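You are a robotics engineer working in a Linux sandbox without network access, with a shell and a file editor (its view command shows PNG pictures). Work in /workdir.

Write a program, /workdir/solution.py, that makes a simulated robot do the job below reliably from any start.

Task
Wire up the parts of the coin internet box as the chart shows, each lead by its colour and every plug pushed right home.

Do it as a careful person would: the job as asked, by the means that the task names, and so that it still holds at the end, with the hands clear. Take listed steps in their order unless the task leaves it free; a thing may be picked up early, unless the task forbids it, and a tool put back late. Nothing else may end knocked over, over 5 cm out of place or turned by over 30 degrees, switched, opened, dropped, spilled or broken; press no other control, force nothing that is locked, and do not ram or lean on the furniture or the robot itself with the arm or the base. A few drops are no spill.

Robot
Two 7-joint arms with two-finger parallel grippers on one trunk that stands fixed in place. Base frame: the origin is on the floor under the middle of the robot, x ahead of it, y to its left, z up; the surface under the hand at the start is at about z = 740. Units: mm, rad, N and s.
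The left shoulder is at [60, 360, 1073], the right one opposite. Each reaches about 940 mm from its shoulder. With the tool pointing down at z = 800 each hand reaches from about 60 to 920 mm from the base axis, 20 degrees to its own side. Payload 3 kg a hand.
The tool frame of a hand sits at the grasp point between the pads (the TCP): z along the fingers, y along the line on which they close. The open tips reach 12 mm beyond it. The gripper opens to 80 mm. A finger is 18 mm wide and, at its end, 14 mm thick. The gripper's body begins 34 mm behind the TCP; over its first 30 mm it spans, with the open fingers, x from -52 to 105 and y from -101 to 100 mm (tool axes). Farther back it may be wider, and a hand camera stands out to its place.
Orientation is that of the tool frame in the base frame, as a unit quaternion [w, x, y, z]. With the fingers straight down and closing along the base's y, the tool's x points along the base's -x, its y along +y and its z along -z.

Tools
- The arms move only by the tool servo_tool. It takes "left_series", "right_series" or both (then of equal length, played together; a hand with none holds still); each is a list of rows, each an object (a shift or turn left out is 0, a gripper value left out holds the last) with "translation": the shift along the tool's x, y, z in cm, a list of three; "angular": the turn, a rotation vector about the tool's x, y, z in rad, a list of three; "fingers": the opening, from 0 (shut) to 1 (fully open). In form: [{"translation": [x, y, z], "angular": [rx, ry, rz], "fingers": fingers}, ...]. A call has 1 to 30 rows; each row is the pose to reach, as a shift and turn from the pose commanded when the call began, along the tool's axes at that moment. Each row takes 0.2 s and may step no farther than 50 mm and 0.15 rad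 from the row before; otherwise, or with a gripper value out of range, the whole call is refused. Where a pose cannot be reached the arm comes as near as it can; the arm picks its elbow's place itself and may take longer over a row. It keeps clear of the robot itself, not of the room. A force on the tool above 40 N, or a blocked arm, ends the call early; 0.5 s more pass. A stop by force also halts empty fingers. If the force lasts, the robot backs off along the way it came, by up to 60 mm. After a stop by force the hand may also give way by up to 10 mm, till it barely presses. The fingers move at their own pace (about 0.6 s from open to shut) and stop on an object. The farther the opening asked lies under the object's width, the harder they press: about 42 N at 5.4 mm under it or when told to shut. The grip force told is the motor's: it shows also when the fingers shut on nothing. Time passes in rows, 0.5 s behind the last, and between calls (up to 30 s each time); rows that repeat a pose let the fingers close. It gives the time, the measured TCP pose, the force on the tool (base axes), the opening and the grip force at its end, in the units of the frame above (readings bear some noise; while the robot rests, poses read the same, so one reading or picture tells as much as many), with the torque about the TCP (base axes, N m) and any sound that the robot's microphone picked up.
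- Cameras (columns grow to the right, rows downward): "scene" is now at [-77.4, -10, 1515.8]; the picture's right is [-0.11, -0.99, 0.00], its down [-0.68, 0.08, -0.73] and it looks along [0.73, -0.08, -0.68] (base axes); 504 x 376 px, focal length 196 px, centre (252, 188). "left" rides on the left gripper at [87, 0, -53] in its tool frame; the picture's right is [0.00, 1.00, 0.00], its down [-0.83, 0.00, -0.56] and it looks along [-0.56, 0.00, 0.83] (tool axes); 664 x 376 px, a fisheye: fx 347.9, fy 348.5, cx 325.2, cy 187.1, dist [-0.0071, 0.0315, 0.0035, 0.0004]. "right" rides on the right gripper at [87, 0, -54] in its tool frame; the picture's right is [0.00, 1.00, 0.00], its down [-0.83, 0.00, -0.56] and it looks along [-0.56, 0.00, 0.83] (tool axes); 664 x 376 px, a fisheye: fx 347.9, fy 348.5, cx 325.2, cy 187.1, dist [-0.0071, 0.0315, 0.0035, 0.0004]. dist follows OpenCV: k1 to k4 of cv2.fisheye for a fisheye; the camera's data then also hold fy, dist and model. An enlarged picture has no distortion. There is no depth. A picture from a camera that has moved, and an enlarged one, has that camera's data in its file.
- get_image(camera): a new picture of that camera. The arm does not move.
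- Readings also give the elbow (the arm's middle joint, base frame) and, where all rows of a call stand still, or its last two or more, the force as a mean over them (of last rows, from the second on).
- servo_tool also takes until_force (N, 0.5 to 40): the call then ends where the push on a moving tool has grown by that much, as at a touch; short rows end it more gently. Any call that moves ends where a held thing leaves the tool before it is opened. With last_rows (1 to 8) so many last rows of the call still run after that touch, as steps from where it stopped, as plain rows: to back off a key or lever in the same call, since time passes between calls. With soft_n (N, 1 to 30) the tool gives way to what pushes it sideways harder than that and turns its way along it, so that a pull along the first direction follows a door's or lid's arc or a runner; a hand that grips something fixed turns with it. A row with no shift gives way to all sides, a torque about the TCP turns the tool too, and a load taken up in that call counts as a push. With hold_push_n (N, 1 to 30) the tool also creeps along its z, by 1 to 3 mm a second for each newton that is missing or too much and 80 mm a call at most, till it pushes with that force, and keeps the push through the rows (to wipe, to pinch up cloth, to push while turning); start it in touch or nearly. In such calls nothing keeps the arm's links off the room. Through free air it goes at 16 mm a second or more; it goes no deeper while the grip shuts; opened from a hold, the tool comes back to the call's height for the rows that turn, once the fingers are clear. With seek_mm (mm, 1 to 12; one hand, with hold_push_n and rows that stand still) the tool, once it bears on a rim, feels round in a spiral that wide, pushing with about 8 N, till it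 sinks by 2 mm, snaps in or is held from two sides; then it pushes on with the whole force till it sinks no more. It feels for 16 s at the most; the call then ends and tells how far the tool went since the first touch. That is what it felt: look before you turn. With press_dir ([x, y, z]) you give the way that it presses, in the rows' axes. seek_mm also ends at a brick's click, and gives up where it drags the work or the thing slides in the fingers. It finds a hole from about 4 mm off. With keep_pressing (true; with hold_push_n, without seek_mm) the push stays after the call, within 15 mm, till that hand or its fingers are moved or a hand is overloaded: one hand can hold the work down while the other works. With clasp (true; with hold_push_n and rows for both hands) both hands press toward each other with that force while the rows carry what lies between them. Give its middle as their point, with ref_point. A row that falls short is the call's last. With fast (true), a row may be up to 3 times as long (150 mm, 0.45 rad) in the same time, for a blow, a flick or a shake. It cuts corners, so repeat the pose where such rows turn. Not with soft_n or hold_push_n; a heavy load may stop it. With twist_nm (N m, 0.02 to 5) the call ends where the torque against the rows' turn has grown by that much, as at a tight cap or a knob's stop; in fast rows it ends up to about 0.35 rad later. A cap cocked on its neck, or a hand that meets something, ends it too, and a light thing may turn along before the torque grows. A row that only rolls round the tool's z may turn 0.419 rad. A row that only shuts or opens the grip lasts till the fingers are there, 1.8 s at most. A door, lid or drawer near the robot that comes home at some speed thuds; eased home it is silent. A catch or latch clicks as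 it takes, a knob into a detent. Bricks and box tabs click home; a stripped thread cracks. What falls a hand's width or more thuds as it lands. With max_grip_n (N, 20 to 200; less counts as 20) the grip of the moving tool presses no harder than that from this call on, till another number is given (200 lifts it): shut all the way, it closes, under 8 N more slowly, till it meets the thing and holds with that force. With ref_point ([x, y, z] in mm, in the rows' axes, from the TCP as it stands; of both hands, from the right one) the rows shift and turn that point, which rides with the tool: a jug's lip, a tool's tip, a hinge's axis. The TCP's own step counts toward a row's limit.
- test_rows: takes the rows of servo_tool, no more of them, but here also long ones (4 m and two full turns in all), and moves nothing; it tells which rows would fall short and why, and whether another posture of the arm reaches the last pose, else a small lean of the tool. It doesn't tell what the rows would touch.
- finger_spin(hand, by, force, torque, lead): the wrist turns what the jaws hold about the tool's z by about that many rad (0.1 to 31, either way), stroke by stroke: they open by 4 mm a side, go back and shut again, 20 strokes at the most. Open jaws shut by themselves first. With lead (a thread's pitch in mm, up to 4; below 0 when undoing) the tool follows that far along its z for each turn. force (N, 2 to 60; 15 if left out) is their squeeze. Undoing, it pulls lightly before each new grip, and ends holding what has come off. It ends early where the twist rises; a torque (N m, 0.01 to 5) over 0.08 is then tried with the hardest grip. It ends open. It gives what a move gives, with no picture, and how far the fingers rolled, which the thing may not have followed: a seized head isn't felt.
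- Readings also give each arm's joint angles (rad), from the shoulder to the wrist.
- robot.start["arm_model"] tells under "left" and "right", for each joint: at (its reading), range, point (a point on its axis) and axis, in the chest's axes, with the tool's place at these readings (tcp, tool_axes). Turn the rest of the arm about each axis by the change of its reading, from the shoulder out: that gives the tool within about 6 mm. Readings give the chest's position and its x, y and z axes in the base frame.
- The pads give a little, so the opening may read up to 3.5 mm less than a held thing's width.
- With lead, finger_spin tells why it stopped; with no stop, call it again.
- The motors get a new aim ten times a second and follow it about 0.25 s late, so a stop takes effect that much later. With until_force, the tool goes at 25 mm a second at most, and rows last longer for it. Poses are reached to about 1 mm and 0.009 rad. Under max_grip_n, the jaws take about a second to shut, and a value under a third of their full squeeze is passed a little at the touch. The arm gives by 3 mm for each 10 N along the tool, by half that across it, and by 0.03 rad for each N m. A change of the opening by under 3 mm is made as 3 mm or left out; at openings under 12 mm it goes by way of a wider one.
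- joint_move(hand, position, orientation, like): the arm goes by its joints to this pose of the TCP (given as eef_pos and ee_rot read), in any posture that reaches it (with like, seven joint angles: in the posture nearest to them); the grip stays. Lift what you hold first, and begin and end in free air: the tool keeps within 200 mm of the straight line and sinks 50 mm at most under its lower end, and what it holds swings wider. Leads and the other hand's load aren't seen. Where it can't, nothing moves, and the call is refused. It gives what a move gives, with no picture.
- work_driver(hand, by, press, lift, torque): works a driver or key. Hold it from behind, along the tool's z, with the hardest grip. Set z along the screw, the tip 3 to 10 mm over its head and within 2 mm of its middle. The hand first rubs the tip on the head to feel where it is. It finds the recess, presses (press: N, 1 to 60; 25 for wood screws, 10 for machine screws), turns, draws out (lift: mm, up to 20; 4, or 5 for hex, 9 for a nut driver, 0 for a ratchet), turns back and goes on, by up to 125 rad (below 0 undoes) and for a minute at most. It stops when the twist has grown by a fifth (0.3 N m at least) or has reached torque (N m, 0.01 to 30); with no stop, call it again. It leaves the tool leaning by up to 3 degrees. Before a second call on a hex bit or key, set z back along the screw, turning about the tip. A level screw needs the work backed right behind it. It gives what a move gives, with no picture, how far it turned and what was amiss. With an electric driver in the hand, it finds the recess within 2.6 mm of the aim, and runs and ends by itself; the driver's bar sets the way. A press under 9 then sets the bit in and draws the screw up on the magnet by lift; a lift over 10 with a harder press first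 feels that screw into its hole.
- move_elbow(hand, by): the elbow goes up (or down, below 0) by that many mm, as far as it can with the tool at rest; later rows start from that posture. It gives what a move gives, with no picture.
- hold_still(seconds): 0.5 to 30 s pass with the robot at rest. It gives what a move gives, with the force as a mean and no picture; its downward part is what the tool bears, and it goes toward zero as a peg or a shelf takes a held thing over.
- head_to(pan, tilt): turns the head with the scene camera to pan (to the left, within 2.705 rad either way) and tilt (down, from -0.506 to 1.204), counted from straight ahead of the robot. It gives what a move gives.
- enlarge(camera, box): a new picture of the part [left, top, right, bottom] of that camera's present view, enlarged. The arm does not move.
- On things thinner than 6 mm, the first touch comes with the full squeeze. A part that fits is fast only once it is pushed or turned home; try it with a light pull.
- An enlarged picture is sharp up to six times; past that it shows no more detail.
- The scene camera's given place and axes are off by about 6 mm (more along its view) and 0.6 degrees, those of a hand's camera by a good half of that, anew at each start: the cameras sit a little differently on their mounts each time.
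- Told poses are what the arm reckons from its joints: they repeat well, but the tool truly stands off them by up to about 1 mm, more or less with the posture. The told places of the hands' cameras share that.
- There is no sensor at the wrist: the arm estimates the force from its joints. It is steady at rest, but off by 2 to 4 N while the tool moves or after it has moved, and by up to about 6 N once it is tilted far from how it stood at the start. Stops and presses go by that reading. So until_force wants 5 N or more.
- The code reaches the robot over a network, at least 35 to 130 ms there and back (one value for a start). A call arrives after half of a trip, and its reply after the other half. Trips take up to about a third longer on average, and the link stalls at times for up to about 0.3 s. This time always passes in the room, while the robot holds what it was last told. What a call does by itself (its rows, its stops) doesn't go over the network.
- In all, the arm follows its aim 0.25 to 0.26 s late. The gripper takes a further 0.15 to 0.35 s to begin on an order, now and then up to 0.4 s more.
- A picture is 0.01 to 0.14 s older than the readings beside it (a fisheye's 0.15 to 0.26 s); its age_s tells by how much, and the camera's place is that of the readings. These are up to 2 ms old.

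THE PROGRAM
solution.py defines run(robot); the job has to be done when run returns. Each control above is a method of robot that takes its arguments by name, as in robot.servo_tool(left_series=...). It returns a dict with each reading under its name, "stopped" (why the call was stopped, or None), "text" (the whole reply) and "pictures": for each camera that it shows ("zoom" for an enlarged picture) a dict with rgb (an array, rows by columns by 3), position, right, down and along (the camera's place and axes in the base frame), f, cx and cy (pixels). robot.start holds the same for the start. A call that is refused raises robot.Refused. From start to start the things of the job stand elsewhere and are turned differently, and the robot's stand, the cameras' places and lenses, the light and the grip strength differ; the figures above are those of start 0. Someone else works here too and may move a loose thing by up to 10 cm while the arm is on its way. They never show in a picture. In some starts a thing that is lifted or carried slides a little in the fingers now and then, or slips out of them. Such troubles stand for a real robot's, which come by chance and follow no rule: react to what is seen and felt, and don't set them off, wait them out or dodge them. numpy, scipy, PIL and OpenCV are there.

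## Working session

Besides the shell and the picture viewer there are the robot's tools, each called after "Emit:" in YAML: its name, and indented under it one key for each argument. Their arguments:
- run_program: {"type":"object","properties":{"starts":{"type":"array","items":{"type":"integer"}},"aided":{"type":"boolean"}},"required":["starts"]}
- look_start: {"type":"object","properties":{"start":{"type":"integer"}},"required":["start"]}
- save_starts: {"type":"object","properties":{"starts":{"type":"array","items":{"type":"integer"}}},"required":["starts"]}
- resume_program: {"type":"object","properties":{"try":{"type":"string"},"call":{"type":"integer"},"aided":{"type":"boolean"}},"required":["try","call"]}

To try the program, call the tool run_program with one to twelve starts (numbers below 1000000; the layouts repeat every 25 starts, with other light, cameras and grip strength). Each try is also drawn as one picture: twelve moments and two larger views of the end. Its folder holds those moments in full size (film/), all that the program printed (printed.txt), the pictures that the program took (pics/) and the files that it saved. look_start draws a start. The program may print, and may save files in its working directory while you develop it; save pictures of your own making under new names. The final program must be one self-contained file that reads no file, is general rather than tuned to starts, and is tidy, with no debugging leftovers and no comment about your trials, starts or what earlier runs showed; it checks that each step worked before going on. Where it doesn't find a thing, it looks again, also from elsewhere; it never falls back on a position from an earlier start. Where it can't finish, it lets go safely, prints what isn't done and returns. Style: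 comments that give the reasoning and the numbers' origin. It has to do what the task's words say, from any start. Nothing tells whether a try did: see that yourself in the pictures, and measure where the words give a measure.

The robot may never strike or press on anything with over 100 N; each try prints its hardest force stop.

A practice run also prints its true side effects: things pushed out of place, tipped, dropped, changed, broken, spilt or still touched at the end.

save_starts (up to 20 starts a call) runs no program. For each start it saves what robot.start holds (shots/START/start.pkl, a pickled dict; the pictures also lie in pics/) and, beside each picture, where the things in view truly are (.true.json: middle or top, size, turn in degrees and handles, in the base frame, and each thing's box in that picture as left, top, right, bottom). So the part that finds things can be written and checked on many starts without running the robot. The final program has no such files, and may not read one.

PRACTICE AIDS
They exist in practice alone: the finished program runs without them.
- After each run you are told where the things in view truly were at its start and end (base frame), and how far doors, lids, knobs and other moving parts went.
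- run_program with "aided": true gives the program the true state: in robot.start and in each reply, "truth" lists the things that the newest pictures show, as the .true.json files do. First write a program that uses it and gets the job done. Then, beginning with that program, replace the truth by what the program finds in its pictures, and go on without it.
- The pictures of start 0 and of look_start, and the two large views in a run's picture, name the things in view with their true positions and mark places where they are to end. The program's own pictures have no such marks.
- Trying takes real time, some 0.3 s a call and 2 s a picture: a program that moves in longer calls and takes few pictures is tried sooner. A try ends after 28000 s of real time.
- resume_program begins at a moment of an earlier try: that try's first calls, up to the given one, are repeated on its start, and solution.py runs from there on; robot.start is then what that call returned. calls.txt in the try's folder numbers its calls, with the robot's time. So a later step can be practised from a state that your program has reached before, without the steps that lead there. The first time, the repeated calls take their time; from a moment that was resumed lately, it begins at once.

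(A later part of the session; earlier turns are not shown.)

View /workdir/dev/t.png

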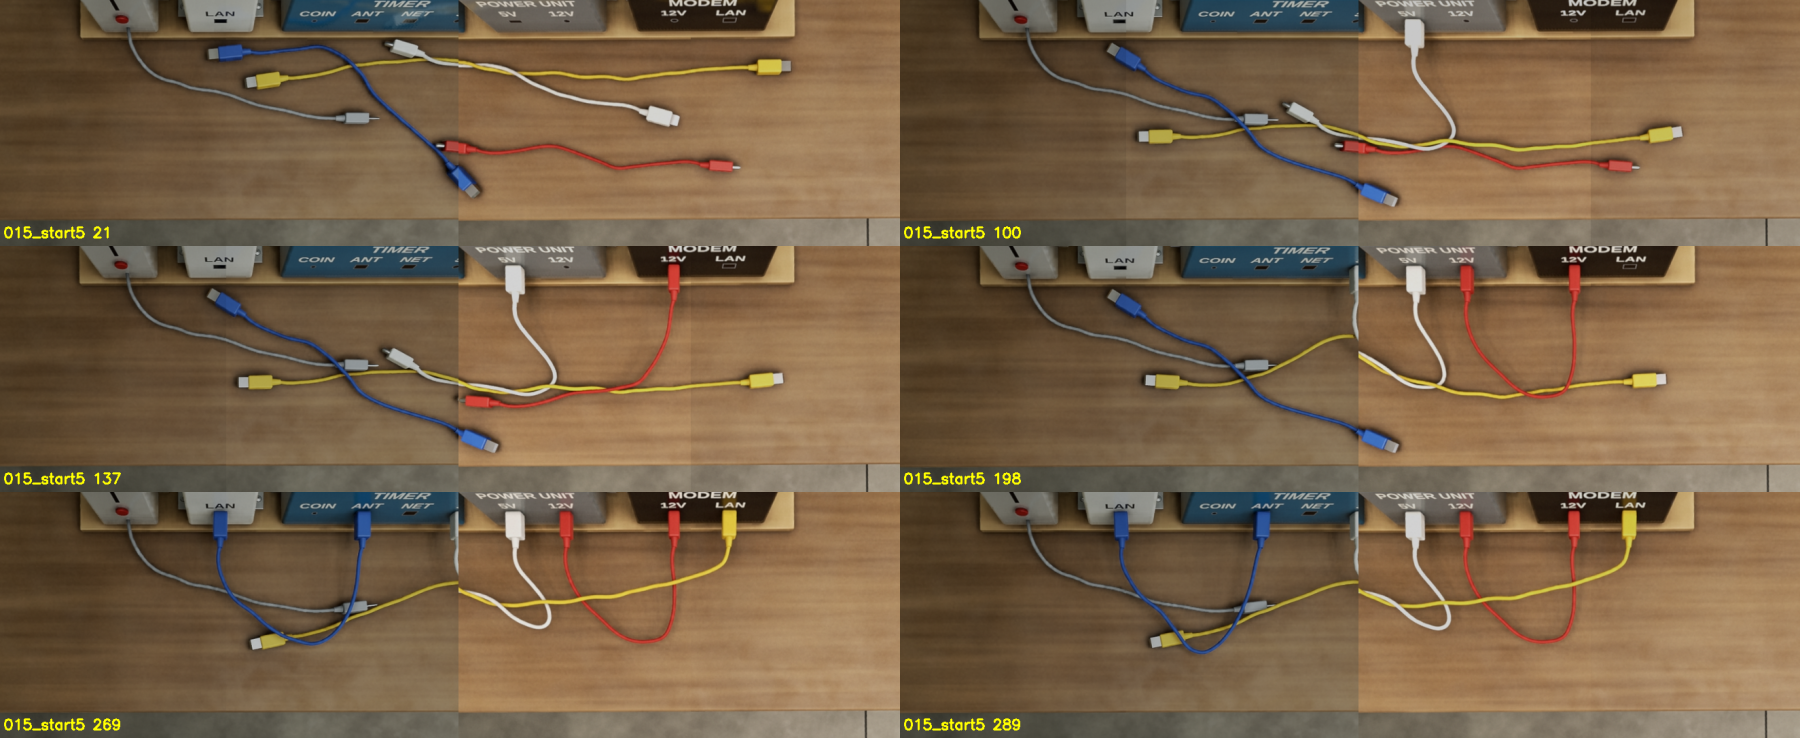

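```bash
cd /workdir; wc -l src/*; ls runs | tail -30
```

```text
  186 src/1_things.py
  297 src/2_vision.py
  289 src/3_arms.py
  181 src/4_table.py
  290 src/5_plan.py
  248 src/6_work.py
   65 src/9_dev.py
 1556 total
012_start0
012_start2
012_start24
012_start3
012_start4
012_start8
013_start0
013_start1
013_start10
013_start11
013_start2
013_start3
013_start4
013_start5
013_start6
013_start7
013_start8
013_start9
014_start0
014_start1
014_start3
014_start4
015_start0
015_start11
015_start2
015_start23
015_start24
015_start3
015_start4
015_start5
```

```bash
cd /workdir; cat src/1_things.py src/3_arms.py
```

```text
"""Wires up the coin internet box as its chart shows.

The hands first calibrate their cameras and measure where the board stands.
Then one loop runs until every plug is home: look the table over, pick the
easiest next step, do it, and check it.  A step is one of
  - fetch: carry a plug that lies too near the boxes out into the open,
  - tug: draw a plug that can't be gripped into the open by its cable,
  - plug in: grip a plug by its sides, line it up by sight and push it home.
Nothing is carried over from step to step but which sockets are filled, so a
lead that is moved or dropped is simply found again by the next look.

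Lengths are in mm and angles in degrees.  Places are in the board's frame: the
origin lies on the table under the middle of the timer's face, x points into
the boxes, y to the left and z up.  A hand's pose is [x, y, z, yaw, pitch].
"""
import contextlib
import itertools
from collections import Counter, namedtuple

import cv2
import numpy as np
from scipy.optimize import least_squares
from scipy.spatial.transform import Rotation

# ---------------------------------------------------------------- the things
# Sizes of the kit are measured from pictures with calibrated hand cameras.

TABLE_Z = 740.0  # the task's figure; the sockets' measured height refines it

# width and height of the body; length, width and height of the metal tip;
# outer size of the socket's hole (one figure: round)
Kind = namedtuple("Kind", "width height tip tip_width tip_height hole")
RJ45 = Kind(15, 13, 13, 11.7, 8.0, (12.9, 9.2))
USB = Kind(17, 12, 9, 12.0, 4.5, (13.2, 5.7))
BARREL = Kind(12, 12, 10, 5.5, 5.5, (6.7,))
PIN = Kind(12, 12, 14, 3.0, 3.0, (4.7,))
HALF_BODY = 14.0  # every plug's body is 28 long ...
RELIEF = 10.0  # ... with a cone of this length leading to the cable
CABLE = 4.0  # the cables' diameter

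# The chart: which colour goes to which socket.  Each lead's sockets are listed
# from left to right.  The grey lead's other end is fixed in the coin slot.
Socket = namedtuple("Socket", "name colour kind y")
SOCKETS = (
    Socket("ANTENNA LAN", "blue", RJ45, 180),
    Socket("TIMER COIN", "grey", PIN, 78),
    Socket("TIMER ANT", "blue", RJ45, 26),
    Socket("TIMER NET", "yellow", RJ45, -26),
    Socket("TIMER 5V", "white", BARREL, -78),
    Socket("POWER UNIT 5V", "white", USB, -182),
    Socket("POWER UNIT 12V", "red", BARREL, -238),
    Socket("MODEM 12V", "red", BARREL, -355),
    Socket("MODEM LAN", "yellow", RJ45, -415),
)
SOCKET_Z = 43.0
HOME_X = -HALF_BODY - 0.3  # middle of a plug's body that sits flush with the face
CABLE_LENGTH = {"grey": 290, "blue": 290, "yellow": 550, "white": 270, "red": 270}
GREY_OUTLET = np.array([0.0, 285.0, 24.0])

TIMER_WIDTH = 220.0
BOARD_X, BOARD_Z = -6.0, 9.0  # the front edge and the top of the board
# Fixed obstacles as (low corner, high corner).
FIXTURES = (
    ((-900, -1500, -100), (900, 1500, 0)),  # table
    ((BOARD_X, -490, 0), (200, 350, BOARD_Z)),  # board
    ((-9, 252, 0), (200, 318, 132)),  # coin slot, with room for its button
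    ((0, 142, 0), (200, 218, 168)),  # antenna
    ((0, -111, 0), (200, 111, 92)),  # timer
    ((0, -275, 0), (200, -145, 92)),  # power unit
    ((0, -461, 0), (200, -309, 92)),  # modem
    ((170, -900, 0), (900, 900, 400)),  # the chart, somewhere behind
)

# ----------------------------------------------------------------- the hands
# In tool axes.  Figures from the task, and from pictures of the other hand.

HANDS = ("left", "right")
SIDE = {"left": 1, "right": -1}
SHOULDER = np.array([60.0, 360.0, 1073.0])  # the left one, in the base frame
FULL_OPENING = 80.0
FINGERS_DOWN = np.diag([-1.0, 1.0, -1.0])
CAMERA_PLACE = np.array([87.0, 0.0, -53.5])
CAMERA_AXES = np.array([[0, 1, 0], [-0.8267, 0, -0.5627], [-0.5627, 0, 0.8267]])
# The corner at the tip of an open finger where white backing meets black pad.
FINGER_MARK = np.array([9.1, 49.2, 9.9])
PAD_EDGE = np.array([9.0, 0.0, 12.0])  # the pads' lowest edge when the hand leans


class Setback(Exception):
    """A step didn't go as planned; the main loop looks again and goes on."""


# ------------------------------------------------------------------ geometry


def turn(yaw, pitch=0.0):
    """Axes turned by yaw about the vertical, with their x raised by pitch."""
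    cy, sy = np.cos(np.radians(yaw)), np.sin(np.radians(yaw))
    cp, sp = np.cos(np.radians(pitch)), np.sin(np.radians(pitch))
    return np.array([[cy * cp, -sy, -cy * sp], [sy * cp, cy, -sy * sp], [sp, 0, cp]])


def tool_axes(pose):
    """At yaw 0 the jaws close along y, and pitch leans the fingers forward."""
    return turn(pose[3], pose[4]) @ FINGERS_DOWN


def pose_with(point, place, yaw, pitch):
    """The pose that brings a point of the tool to a place."""
    axes = turn(yaw, pitch) @ FINGERS_DOWN
    return np.r_[np.asarray(place, float) - axes @ point, yaw, pitch]


def shifted(pose, x=0.0, y=0.0, z=0.0):
    return pose + np.array([x, y, z, 0, 0])


def wrapped(angle, middle=0.0):
    """The same direction, within half a turn of middle."""
    return (angle - middle + 180) % 360 - 180 + middle


def wrist_yaw(hand, yaw):
    """That yaw, counted within the wrist's range."""
    return wrapped(yaw, -58 * SIDE[hand])


def box_skin(low, high, spacing):
    """Points all over the surface of a box."""
    ticks = [np.linspace(a, b, int(np.ceil((b - a) / spacing)) + 1) for a, b in zip(low, high)]
    grid = np.stack(np.meshgrid(*ticks), -1).reshape(-1, 3)
    return grid[(np.isclose(grid, low) | np.isclose(grid, high)).any(1)]


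FINGER_SKIN = np.vstack([
    box_skin((-9, 0, -7), (9, 14.5, 12), 3),
    box_skin((-10, 5, -16), (10, 20, -7), 5),
    box_skin((-10.5, 0, -34), (10.5, 26.5, -16), 6),
])
BODY_SKIN = np.vstack([
    box_skin((-22, -101, -64), (22, 101, -34), 8),
    box_skin((-32, -101, -100), (32, 101, -64), 12),
    box_skin((-52, -17, -80), (-24, 17, -44.5), 6),  # the black box opposite the camera
    box_skin((22, -13, -90), (85, 13, -62), 10),  # the camera's bracket
    box_skin((-13, -13.5, -24), (13, 13.5, 0), 4) @ CAMERA_AXES + (87.5, 0, -54.7),  # the camera
    box_skin((-46, -46, -260), (46, 46, -100), 16),  # the wrist
])


def hand_points(pose, opening):
    """The skin of a hand at that pose."""
    finger = FINGER_SKIN + (0, opening / 2, 0)
    return np.vstack([finger, finger * (1, -1, 1), BODY_SKIN]) @ tool_axes(pose).T + pose[:3]


def gap_to_box(points, low, high):
    """How far the nearest point stays out of a box (below 0: is inside it)."""
    return np.maximum(np.subtract(low, points), points - high).max(1).min()


class Plug:
    """A plug of some colour and kind: the middle of its body, and where it points."""

    def __init__(self, colour, kind, place, heading, match=0.0):
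        self.colour, self.kind, self.match = colour, kind, match
        self.place, self.heading = np.array(place, float), heading
        self.light = 0.0  # its brightness, as a log ratio to the wood
        self.covered = 0.0  # the share of it that lies under other leads

    def gap_to(self, points):
        """How far the points stay from the body, the tip and the cable's cone."""
        kind = self.kind
        local = (points - self.place) @ turn(self.heading)
        body = np.array([HALF_BODY, kind.width / 2, kind.height / 2])
        tip = np.array([HALF_BODY + kind.tip, kind.tip_width / 2, kind.tip_height / 2])
        cone = np.array([HALF_BODY + RELIEF, 3.0, 3.0])
        return min(gap_to_box(local, -body, body),
                   gap_to_box(local, -tip * (0, 1, 1), tip),
                   gap_to_box(local, -cone, cone * (0, 1, 1)))


def seated(socket, gap=0.0):
    """The plug as it sits in that socket."""
    return Plug(socket.colour, socket.kind, (HOME_X - gap, socket.y, SOCKET_Z), 0.0)


# -------------------------------------------------------------------- motion

TOUCH = 7.0  # N; the force reading wanders by up to 4 N in a move
SNAG = 12.0  # N; and by 6 N as the wrist turns, while a free cable drags with 2 N at most
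UNKNOWN_ROOM = (((-900, -1500, -100), (1500, 1500, 200)),)  # before the board is found, stay high


class Arms:
    """Both arms and their cameras, addressed in the board's frame."""

    def __init__(self, robot):
        self.robot, self.reading = robot, robot.start
        self.origin, self.yaw = np.array([0.0, 0.0, TABLE_Z]), 0.0  # the frame, seen from the base
        self.fixtures = UNKNOWN_ROOM
        self.seated, self.tried = set(), set()  # sockets that have latched, and that a plug was pushed at
        self.latches = Counter()  # how often each has latched
        self.mount = {hand: np.zeros(6) for hand in HANDS}
        # Rows count from the commanded pose, which no reading gives, so it is tracked here.
        self.aim = {hand: self.measured(hand) for hand in HANDS}

    def measured(self, hand):
        """Place and axes of the tool in the base frame."""
        w, x, y, z = self.reading[f"{hand}_ee_rot"]
        return np.array(self.reading[f"{hand}_eef_pos"], float), Rotation.from_quat([x, y, z, w]).as_matrix()

    def from_base(self, place, axes):
        return (place - self.origin) @ turn(self.yaw), turn(self.yaw).T @ axes

    def to_base(self, pose):
        return self.origin + turn(self.yaw) @ pose[:3], turn(self.yaw) @ tool_axes(pose)

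    def tool(self, hand):
        return self.from_base(*self.measured(hand))

    def pose(self, hand):
        """The commanded pose, with its yaw counted the way that the wrist has turned."""
        place, axes = self.from_base(*self.aim[hand])
        yaw = wrist_yaw(hand, np.degrees(np.arctan2(-axes[0, 1], axes[1, 1])))
        return np.r_[place, yaw, np.degrees(np.arctan2(axes[:, 2] @ turn(yaw)[:, 0], -axes[2, 2]))]

    def opening(self, hand):
        return float(self.reading[f"{hand}_opening"])

    def shoulder(self, hand):
        return self.from_base(SHOULDER * (1, SIDE[hand], 1), np.eye(3))[0]

    def clearance(self, pose, opening, plugs=(), but=None):
        """The hand's least gap to the fixtures, those plugs, and the seated plugs but one."""
        points = hand_points(pose, opening)
        low, high = points.min(0) - 60, points.max(0) + 60
        gaps = [gap_to_box(points, a, b) for a, b in self.fixtures if (high > a).all() and (low < b).all()]
        points = points[points[:, 2] < 100]
        if len(points):
            plugs = [*plugs, *(seated(socket) for socket in self.seated if socket != but)]
            gaps += [plug.gap_to(points) for plug in plugs if (high > plug.place).all() and (low < plug.place).all()]
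        return min(gaps, default=60)

    def strain(self, hand, pose):
        """0 for an easy pose, about 1 at the end of the arm's range, infinite beyond it."""
        # From the arm model: the wrist's centre is 207 behind the tool and 88 off its
        # axis, and at most 719 from the shoulder; joint 7 ends 119 and -209 degrees round.
        fingers = tool_axes(pose)[:, 2]
        arm = pose[:3] - 207 * fingers - self.shoulder(hand)
        stretch = np.hypot(arm @ fingers, np.linalg.norm(np.cross(arm, fingers)) - 88)
        twist = SIDE[hand] * (pose[3] - np.degrees(np.arctan2(arm[1], arm[0])))
        strains = np.maximum([(stretch - 670) / 46, (twist - 92) / 23, (-185 - twist) / 20], 0)
        return strains.sum() if strains.max() < 1 and SIDE[hand] * pose[3] < 118 else np.inf

    def rows(self, hand, poses, opening=None):
        place, axes = self.aim[hand]
        rows = []
        for target, target_axes in map(self.to_base, poses):
            rows.append({"translation": ((target - place) @ axes / 10).tolist(),
                         "angular": Rotation.from_matrix(axes.T @ target_axes).as_rotvec().tolist()})
            if opening is not None:
                rows[-1]["fingers"] = float(np.clip(opening / FULL_OPENING, 0, 1))
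        return rows

    def can_follow(self, hand, poses):
        """Asks the robot whether the arm, as it stands, gets through those poses."""
        stops = [self.pose(hand)]
        for pose in poses:  # turns are split so that they go the intended way round
            stops += list(np.linspace(stops[-1], pose, 2 + int(abs(pose[3] - stops[-1][3]) / 60)))[1:]
        try:
            reply = self.robot.test_rows(**{f"{hand}_series": self.rows(hand, stops[1:])})
        except self.robot.Refused:
            return False
        return "fall short" not in reply["text"]

    def servo(self, series, opening=None, **options):
        """One call of the servo, a row for each pose.  Returns why it stopped, or None."""
        rows = {f"{hand}_series": self.rows(hand, poses, opening) for hand, poses in series.items()}
        self.reading = self.robot.servo_tool(**rows, **options)
        stopped = self.reading["stopped"]
        for hand, poses in series.items():
            self.aim[hand] = self.measured(hand) if stopped or "seek_mm" in options else self.to_base(poses[-1])
        return stopped

    def paced(self, hand, waypoints, opening, but):
        """Rows through the waypoints: quick in the open and slow near things.

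        A row is 0.2 s.  It is no longer than the gap to the nearest thing, down to
        5 mm, a speed at which even a head-on hit stays far under 100 N.
        """
        pose, poses = self.pose(hand), []
        gap = self.clearance(pose, opening, but=but)
        least = min(gap - 0.5, 0)  # a hand that starts in touch may still back out
        for target in waypoints:
            while np.abs(target - pose).max() > 1e-6:
                shift, swing = np.linalg.norm((target - pose)[:3]), np.radians(np.linalg.norm((target - pose)[3:]))
                allowed = np.clip(1.2 * gap, 5, 70)
                parts = max(1, shift / 45, swing / 0.14, (shift + 120 * swing) / allowed)
                pose = pose + (target - pose) / (parts if parts > 1.01 else 1)
                gap = self.clearance(pose, opening, but=but)
                if gap < least:
                    raise Setback(f"the {hand} hand's way is not clear")
                poses.append(pose)
        return poses or [pose]

    def move(self, paths, opening=None, rest=False, but=None, **options):
        """Takes hands through their waypoints together.  rest: stand still for a picture."""
        series = {hand: self.paced(hand, path, max(self.opening(hand), opening or 0), but)
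                  for hand, path in paths.items()}
        count = max(map(len, series.values())) + 3 * rest
        series = {hand: poses + poses[-1:] * (count - len(poses)) for hand, poses in series.items()}
        for first in range(0, count, 30):
            stopped = self.servo({hand: poses[first:first + 30] for hand, poses in series.items()}, opening, **options)
            if stopped:
                raise Setback(stopped)
            if not all([self.arrived(hand) for hand in series]):
                raise Setback("an arm fell short")

    def arrived(self, hand):
        """Whether a free move arrived.  The readings also correct the tracked aim."""
        (place, axes), (aim, aim_axes) = self.measured(hand), self.aim[hand]
        twist = Rotation.from_matrix(aim_axes.T @ axes).as_rotvec()
        near = np.linalg.norm(place - aim) < 6 and np.linalg.norm(twist) < 0.06
        trust = 0.25 if near else 1.0
        self.aim[hand] = aim + trust * (place - aim), aim_axes @ Rotation.from_rotvec(trust * twist).as_matrix()
        return near

    def feel(self, hand, target, force, stride):
        """Goes straight to target until the force has grown by that much; returns whether it has.

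        A stop takes more than a row to act, and the arm pushes back with 3.3 N a mm,
        so the force overshoots by about 4 N for each mm of stride.
        """
        pose = self.pose(hand)
        count = int(np.clip(np.ceil(np.linalg.norm((target - pose)[:3]) / stride), 1, 30))
        return bool(self.servo({hand: list(np.linspace(pose, target, count + 1)[1:])}, until_force=force))

    def grip(self, hand, opening, force=200):
        """Works the fingers alone and returns the opening that they end at."""
        for _ in range(3):  # a pad that rides up on something stops the call, and the hand gives way
            self.reading = self.robot.servo_tool(**{f"{hand}_series": [{"fingers": float(opening / FULL_OPENING)}]},
                                                 max_grip_n=force)
            if not self.reading["stopped"]:
                break
            self.aim[hand] = self.measured(hand)
        return self.opening(hand)

    def joints(self, hand):
        return np.array(self.reading[f"{hand}_joint angles"])

    def take_posture(self, hand, pose, like):
        """Goes by the joints to a pose high in the air, in the posture nearest to like."""
        place, axes = self.to_base(pose)
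        x, y, z, w = Rotation.from_matrix(axes).as_quat()
        self.reading = self.robot.joint_move(hand=hand, position=place.tolist(), orientation=[w, x, y, z],
                                             like=like.tolist())
        self.aim[hand] = self.measured(hand)

    def picture(self, hand, ray, span):
        """An enlargement round the end of ray (camera axes), span mm to each side of it."""
        lens = self.robot.start["pictures"][hand]
        height, width = lens["rgb"].shape[:2]
        sideways = np.hypot(*ray[:2]) + 1e-9
        middle = (lens["cx"], lens["cy"]) + lens["f"] * np.arctan2(sideways, ray[2]) * ray[:2] / sideways
        half = max(lens["f"] * span / np.linalg.norm(ray), width / 12)  # sharp up to six times
        half = np.minimum(half, (width / 2, height / 2))
        middle = np.clip(middle, half, (width, height) - half)
        box = [int(round(value)) for value in (*(middle - half), *(middle + half))]
        return self.robot.enlarge(camera=hand, box=box)["pictures"]["zoom"]

    def look(self, hand, target, span):
        eye, axes = camera_pose(*self.tool(hand), self.mount[hand])
        return View(self.picture(hand, axes @ (np.asarray(target, float) - eye), span), eye, axes)


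def camera_at(place, pitch):
    return pose_with(CAMERA_PLACE, place, 0.0, pitch)


def camera_facing(target, distance, pitch, above=0.0):
    """The pose that shows target that many degrees above the picture's middle."""
    ray = np.cos(np.radians(above)) * CAMERA_AXES[2] - np.sin(np.radians(above)) * CAMERA_AXES[1]
    return pose_with(CAMERA_PLACE + distance * ray, target, 0.0, pitch)


# --------------------------------------------------------------- calibration

# A sighting: a hand, its tool's pose in the base frame, a known point on the
# board, and the ray to it in the camera.  A finger mark has no pose: it rides along.
Sighting = namedtuple("Sighting", "hand tool point ray")


def adjust(arms, sightings):
    """Fits both camera mounts and the board's frame to the sightings; returns their misses."""
    start = np.r_[arms.origin, arms.yaw]

    def misses(guess):
        frame, result = turn(guess[15]), []
        for hand, tool, point, ray in sightings:
            eye, axes = camera_pose(*(tool or (np.zeros(3), np.eye(3))), guess[:12].reshape(2, 6)[HANDS.index(hand)])
            seen = axes @ ((guess[12:15] + frame @ point if tool else point) - eye)
            result.append(seen[:2] - ray[:2] / ray[2] * seen[2])
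        return np.array(result)

    def errors(guess):
        # The arm's own error, some 0.4 mm, is in a socket's sighting but not in a finger's.
        spread = np.array([[0.4 if sighting.tool else 0.1] for sighting in sightings])
        mounts = guess[:12] / np.tile([3, 3, 5, 0.3, 0.3, 0.3], 2)
        board = (guess[12:] - (*start[:2], TABLE_Z, start[3])) / (30, 30, 0.7, 3)
        return np.r_[(misses(guess) / spread).ravel(), mounts, board]

    fit = least_squares(errors, np.r_[arms.mount["left"], arms.mount["right"], start], loss="soft_l1").x
    arms.mount = {"left": fit[:6], "right": fit[6:12]}
    arms.origin, arms.yaw = fit[12:15], fit[15]
    return np.linalg.norm(misses(fit), axis=1)


def sight_fingers(arms):
    """Each camera's view of its own fingertips, which tells where it sits on the hand."""
    sightings = {}
    for x in (540, 500, 580):  # the table makes the background; another spot if a lead spoils it
        arms.move({hand: [camera_at((x, 230 * SIDE[hand], 440), -35)] for hand in HANDS}, FULL_OPENING, rest=True)
        for hand, side in itertools.product(HANDS, (1, -1)):
            if (hand, side) not in sightings:
                mark = FINGER_MARK * (1, side, 1) + (0, side * (arms.opening(hand) - FULL_OPENING) / 2, 0)
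                picture = arms.picture(hand, CAMERA_AXES @ (mark - (0, 0, 4) - CAMERA_PLACE), 21)
                ray = find_finger_mark(View(picture, CAMERA_PLACE, CAMERA_AXES), side)
                if ray is not None:
                    sightings[hand, side] = Sighting(hand, None, mark, ray)
        if len(sightings) == 4:
            break
    return list(sightings.values())


def locate_timer(arms):
    """Puts the frame roughly at the timer, looking from ever more places till it shows."""
    for x, left, right in ((560, 250, -100), (560, 100, -250), (480, 400, -400), (620, 170, -170)):
        places = {"left": (x, left, 440), "right": (x, right, 440)}
        arms.move({hand: [camera_at(places[hand], 0)] for hand in HANDS}, rest=True)
        for hand in sorted(HANDS, key=lambda hand: abs(places[hand][1])):
            found = find_timer(arms.look(hand, np.add(places[hand], (270, 0, -400)), 450))
            if found:
                arms.origin, arms.yaw = np.array([found[0], found[1], TABLE_Z]), found[2]
                arms.fixtures = FIXTURES
                return
    raise Setback("the timer was not found")


def calibrate(arms):
    """Finds the board and calibrates the cameras on its nine sockets."""
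    sightings = sight_fingers(arms)
    if sightings:
        adjust(arms, sightings)
    locate_timer(arms)
    # Near and far views together fix the cameras' tilt.  The first ones start at
    # the timer, where the rough frame is best; the last two are spares.
    rounds = ((50, -290, 380, 10), (130, -385, 240, 15), (90, -210, 260, 10), (120, -330, 330, 5), (60, -260, 300, 15))
    for number, (left, right, distance, pitch) in enumerate(rounds):
        targets = {"left": (0, left, SOCKET_Z), "right": (0, right, SOCKET_Z)}
        arms.move({hand: [camera_facing(targets[hand], distance, pitch)] for hand in HANDS}, rest=True)
        for hand in HANDS:
            view = arms.look(hand, targets[hand], 115)
            for socket in SOCKETS:
                # The labels start 12 mm over a socket's middle.
                point = find_socket(view, socket, (16, 10) if number == 0 else (7, 7))
                if point is not None:
                    sightings.append(Sighting(hand, arms.measured(hand), np.array([0, socket.y, SOCKET_Z]),
                                              view.in_camera(point)))
            misses = adjust(arms, sightings)
        good = [sighting.hand for sighting, miss in zip(sightings, misses) if sighting.tool and miss < 1.2]
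        if number >= 2 and min(map(good.count, HANDS)) >= 6:
            return
    raise Setback("the sockets could not be measured")
```

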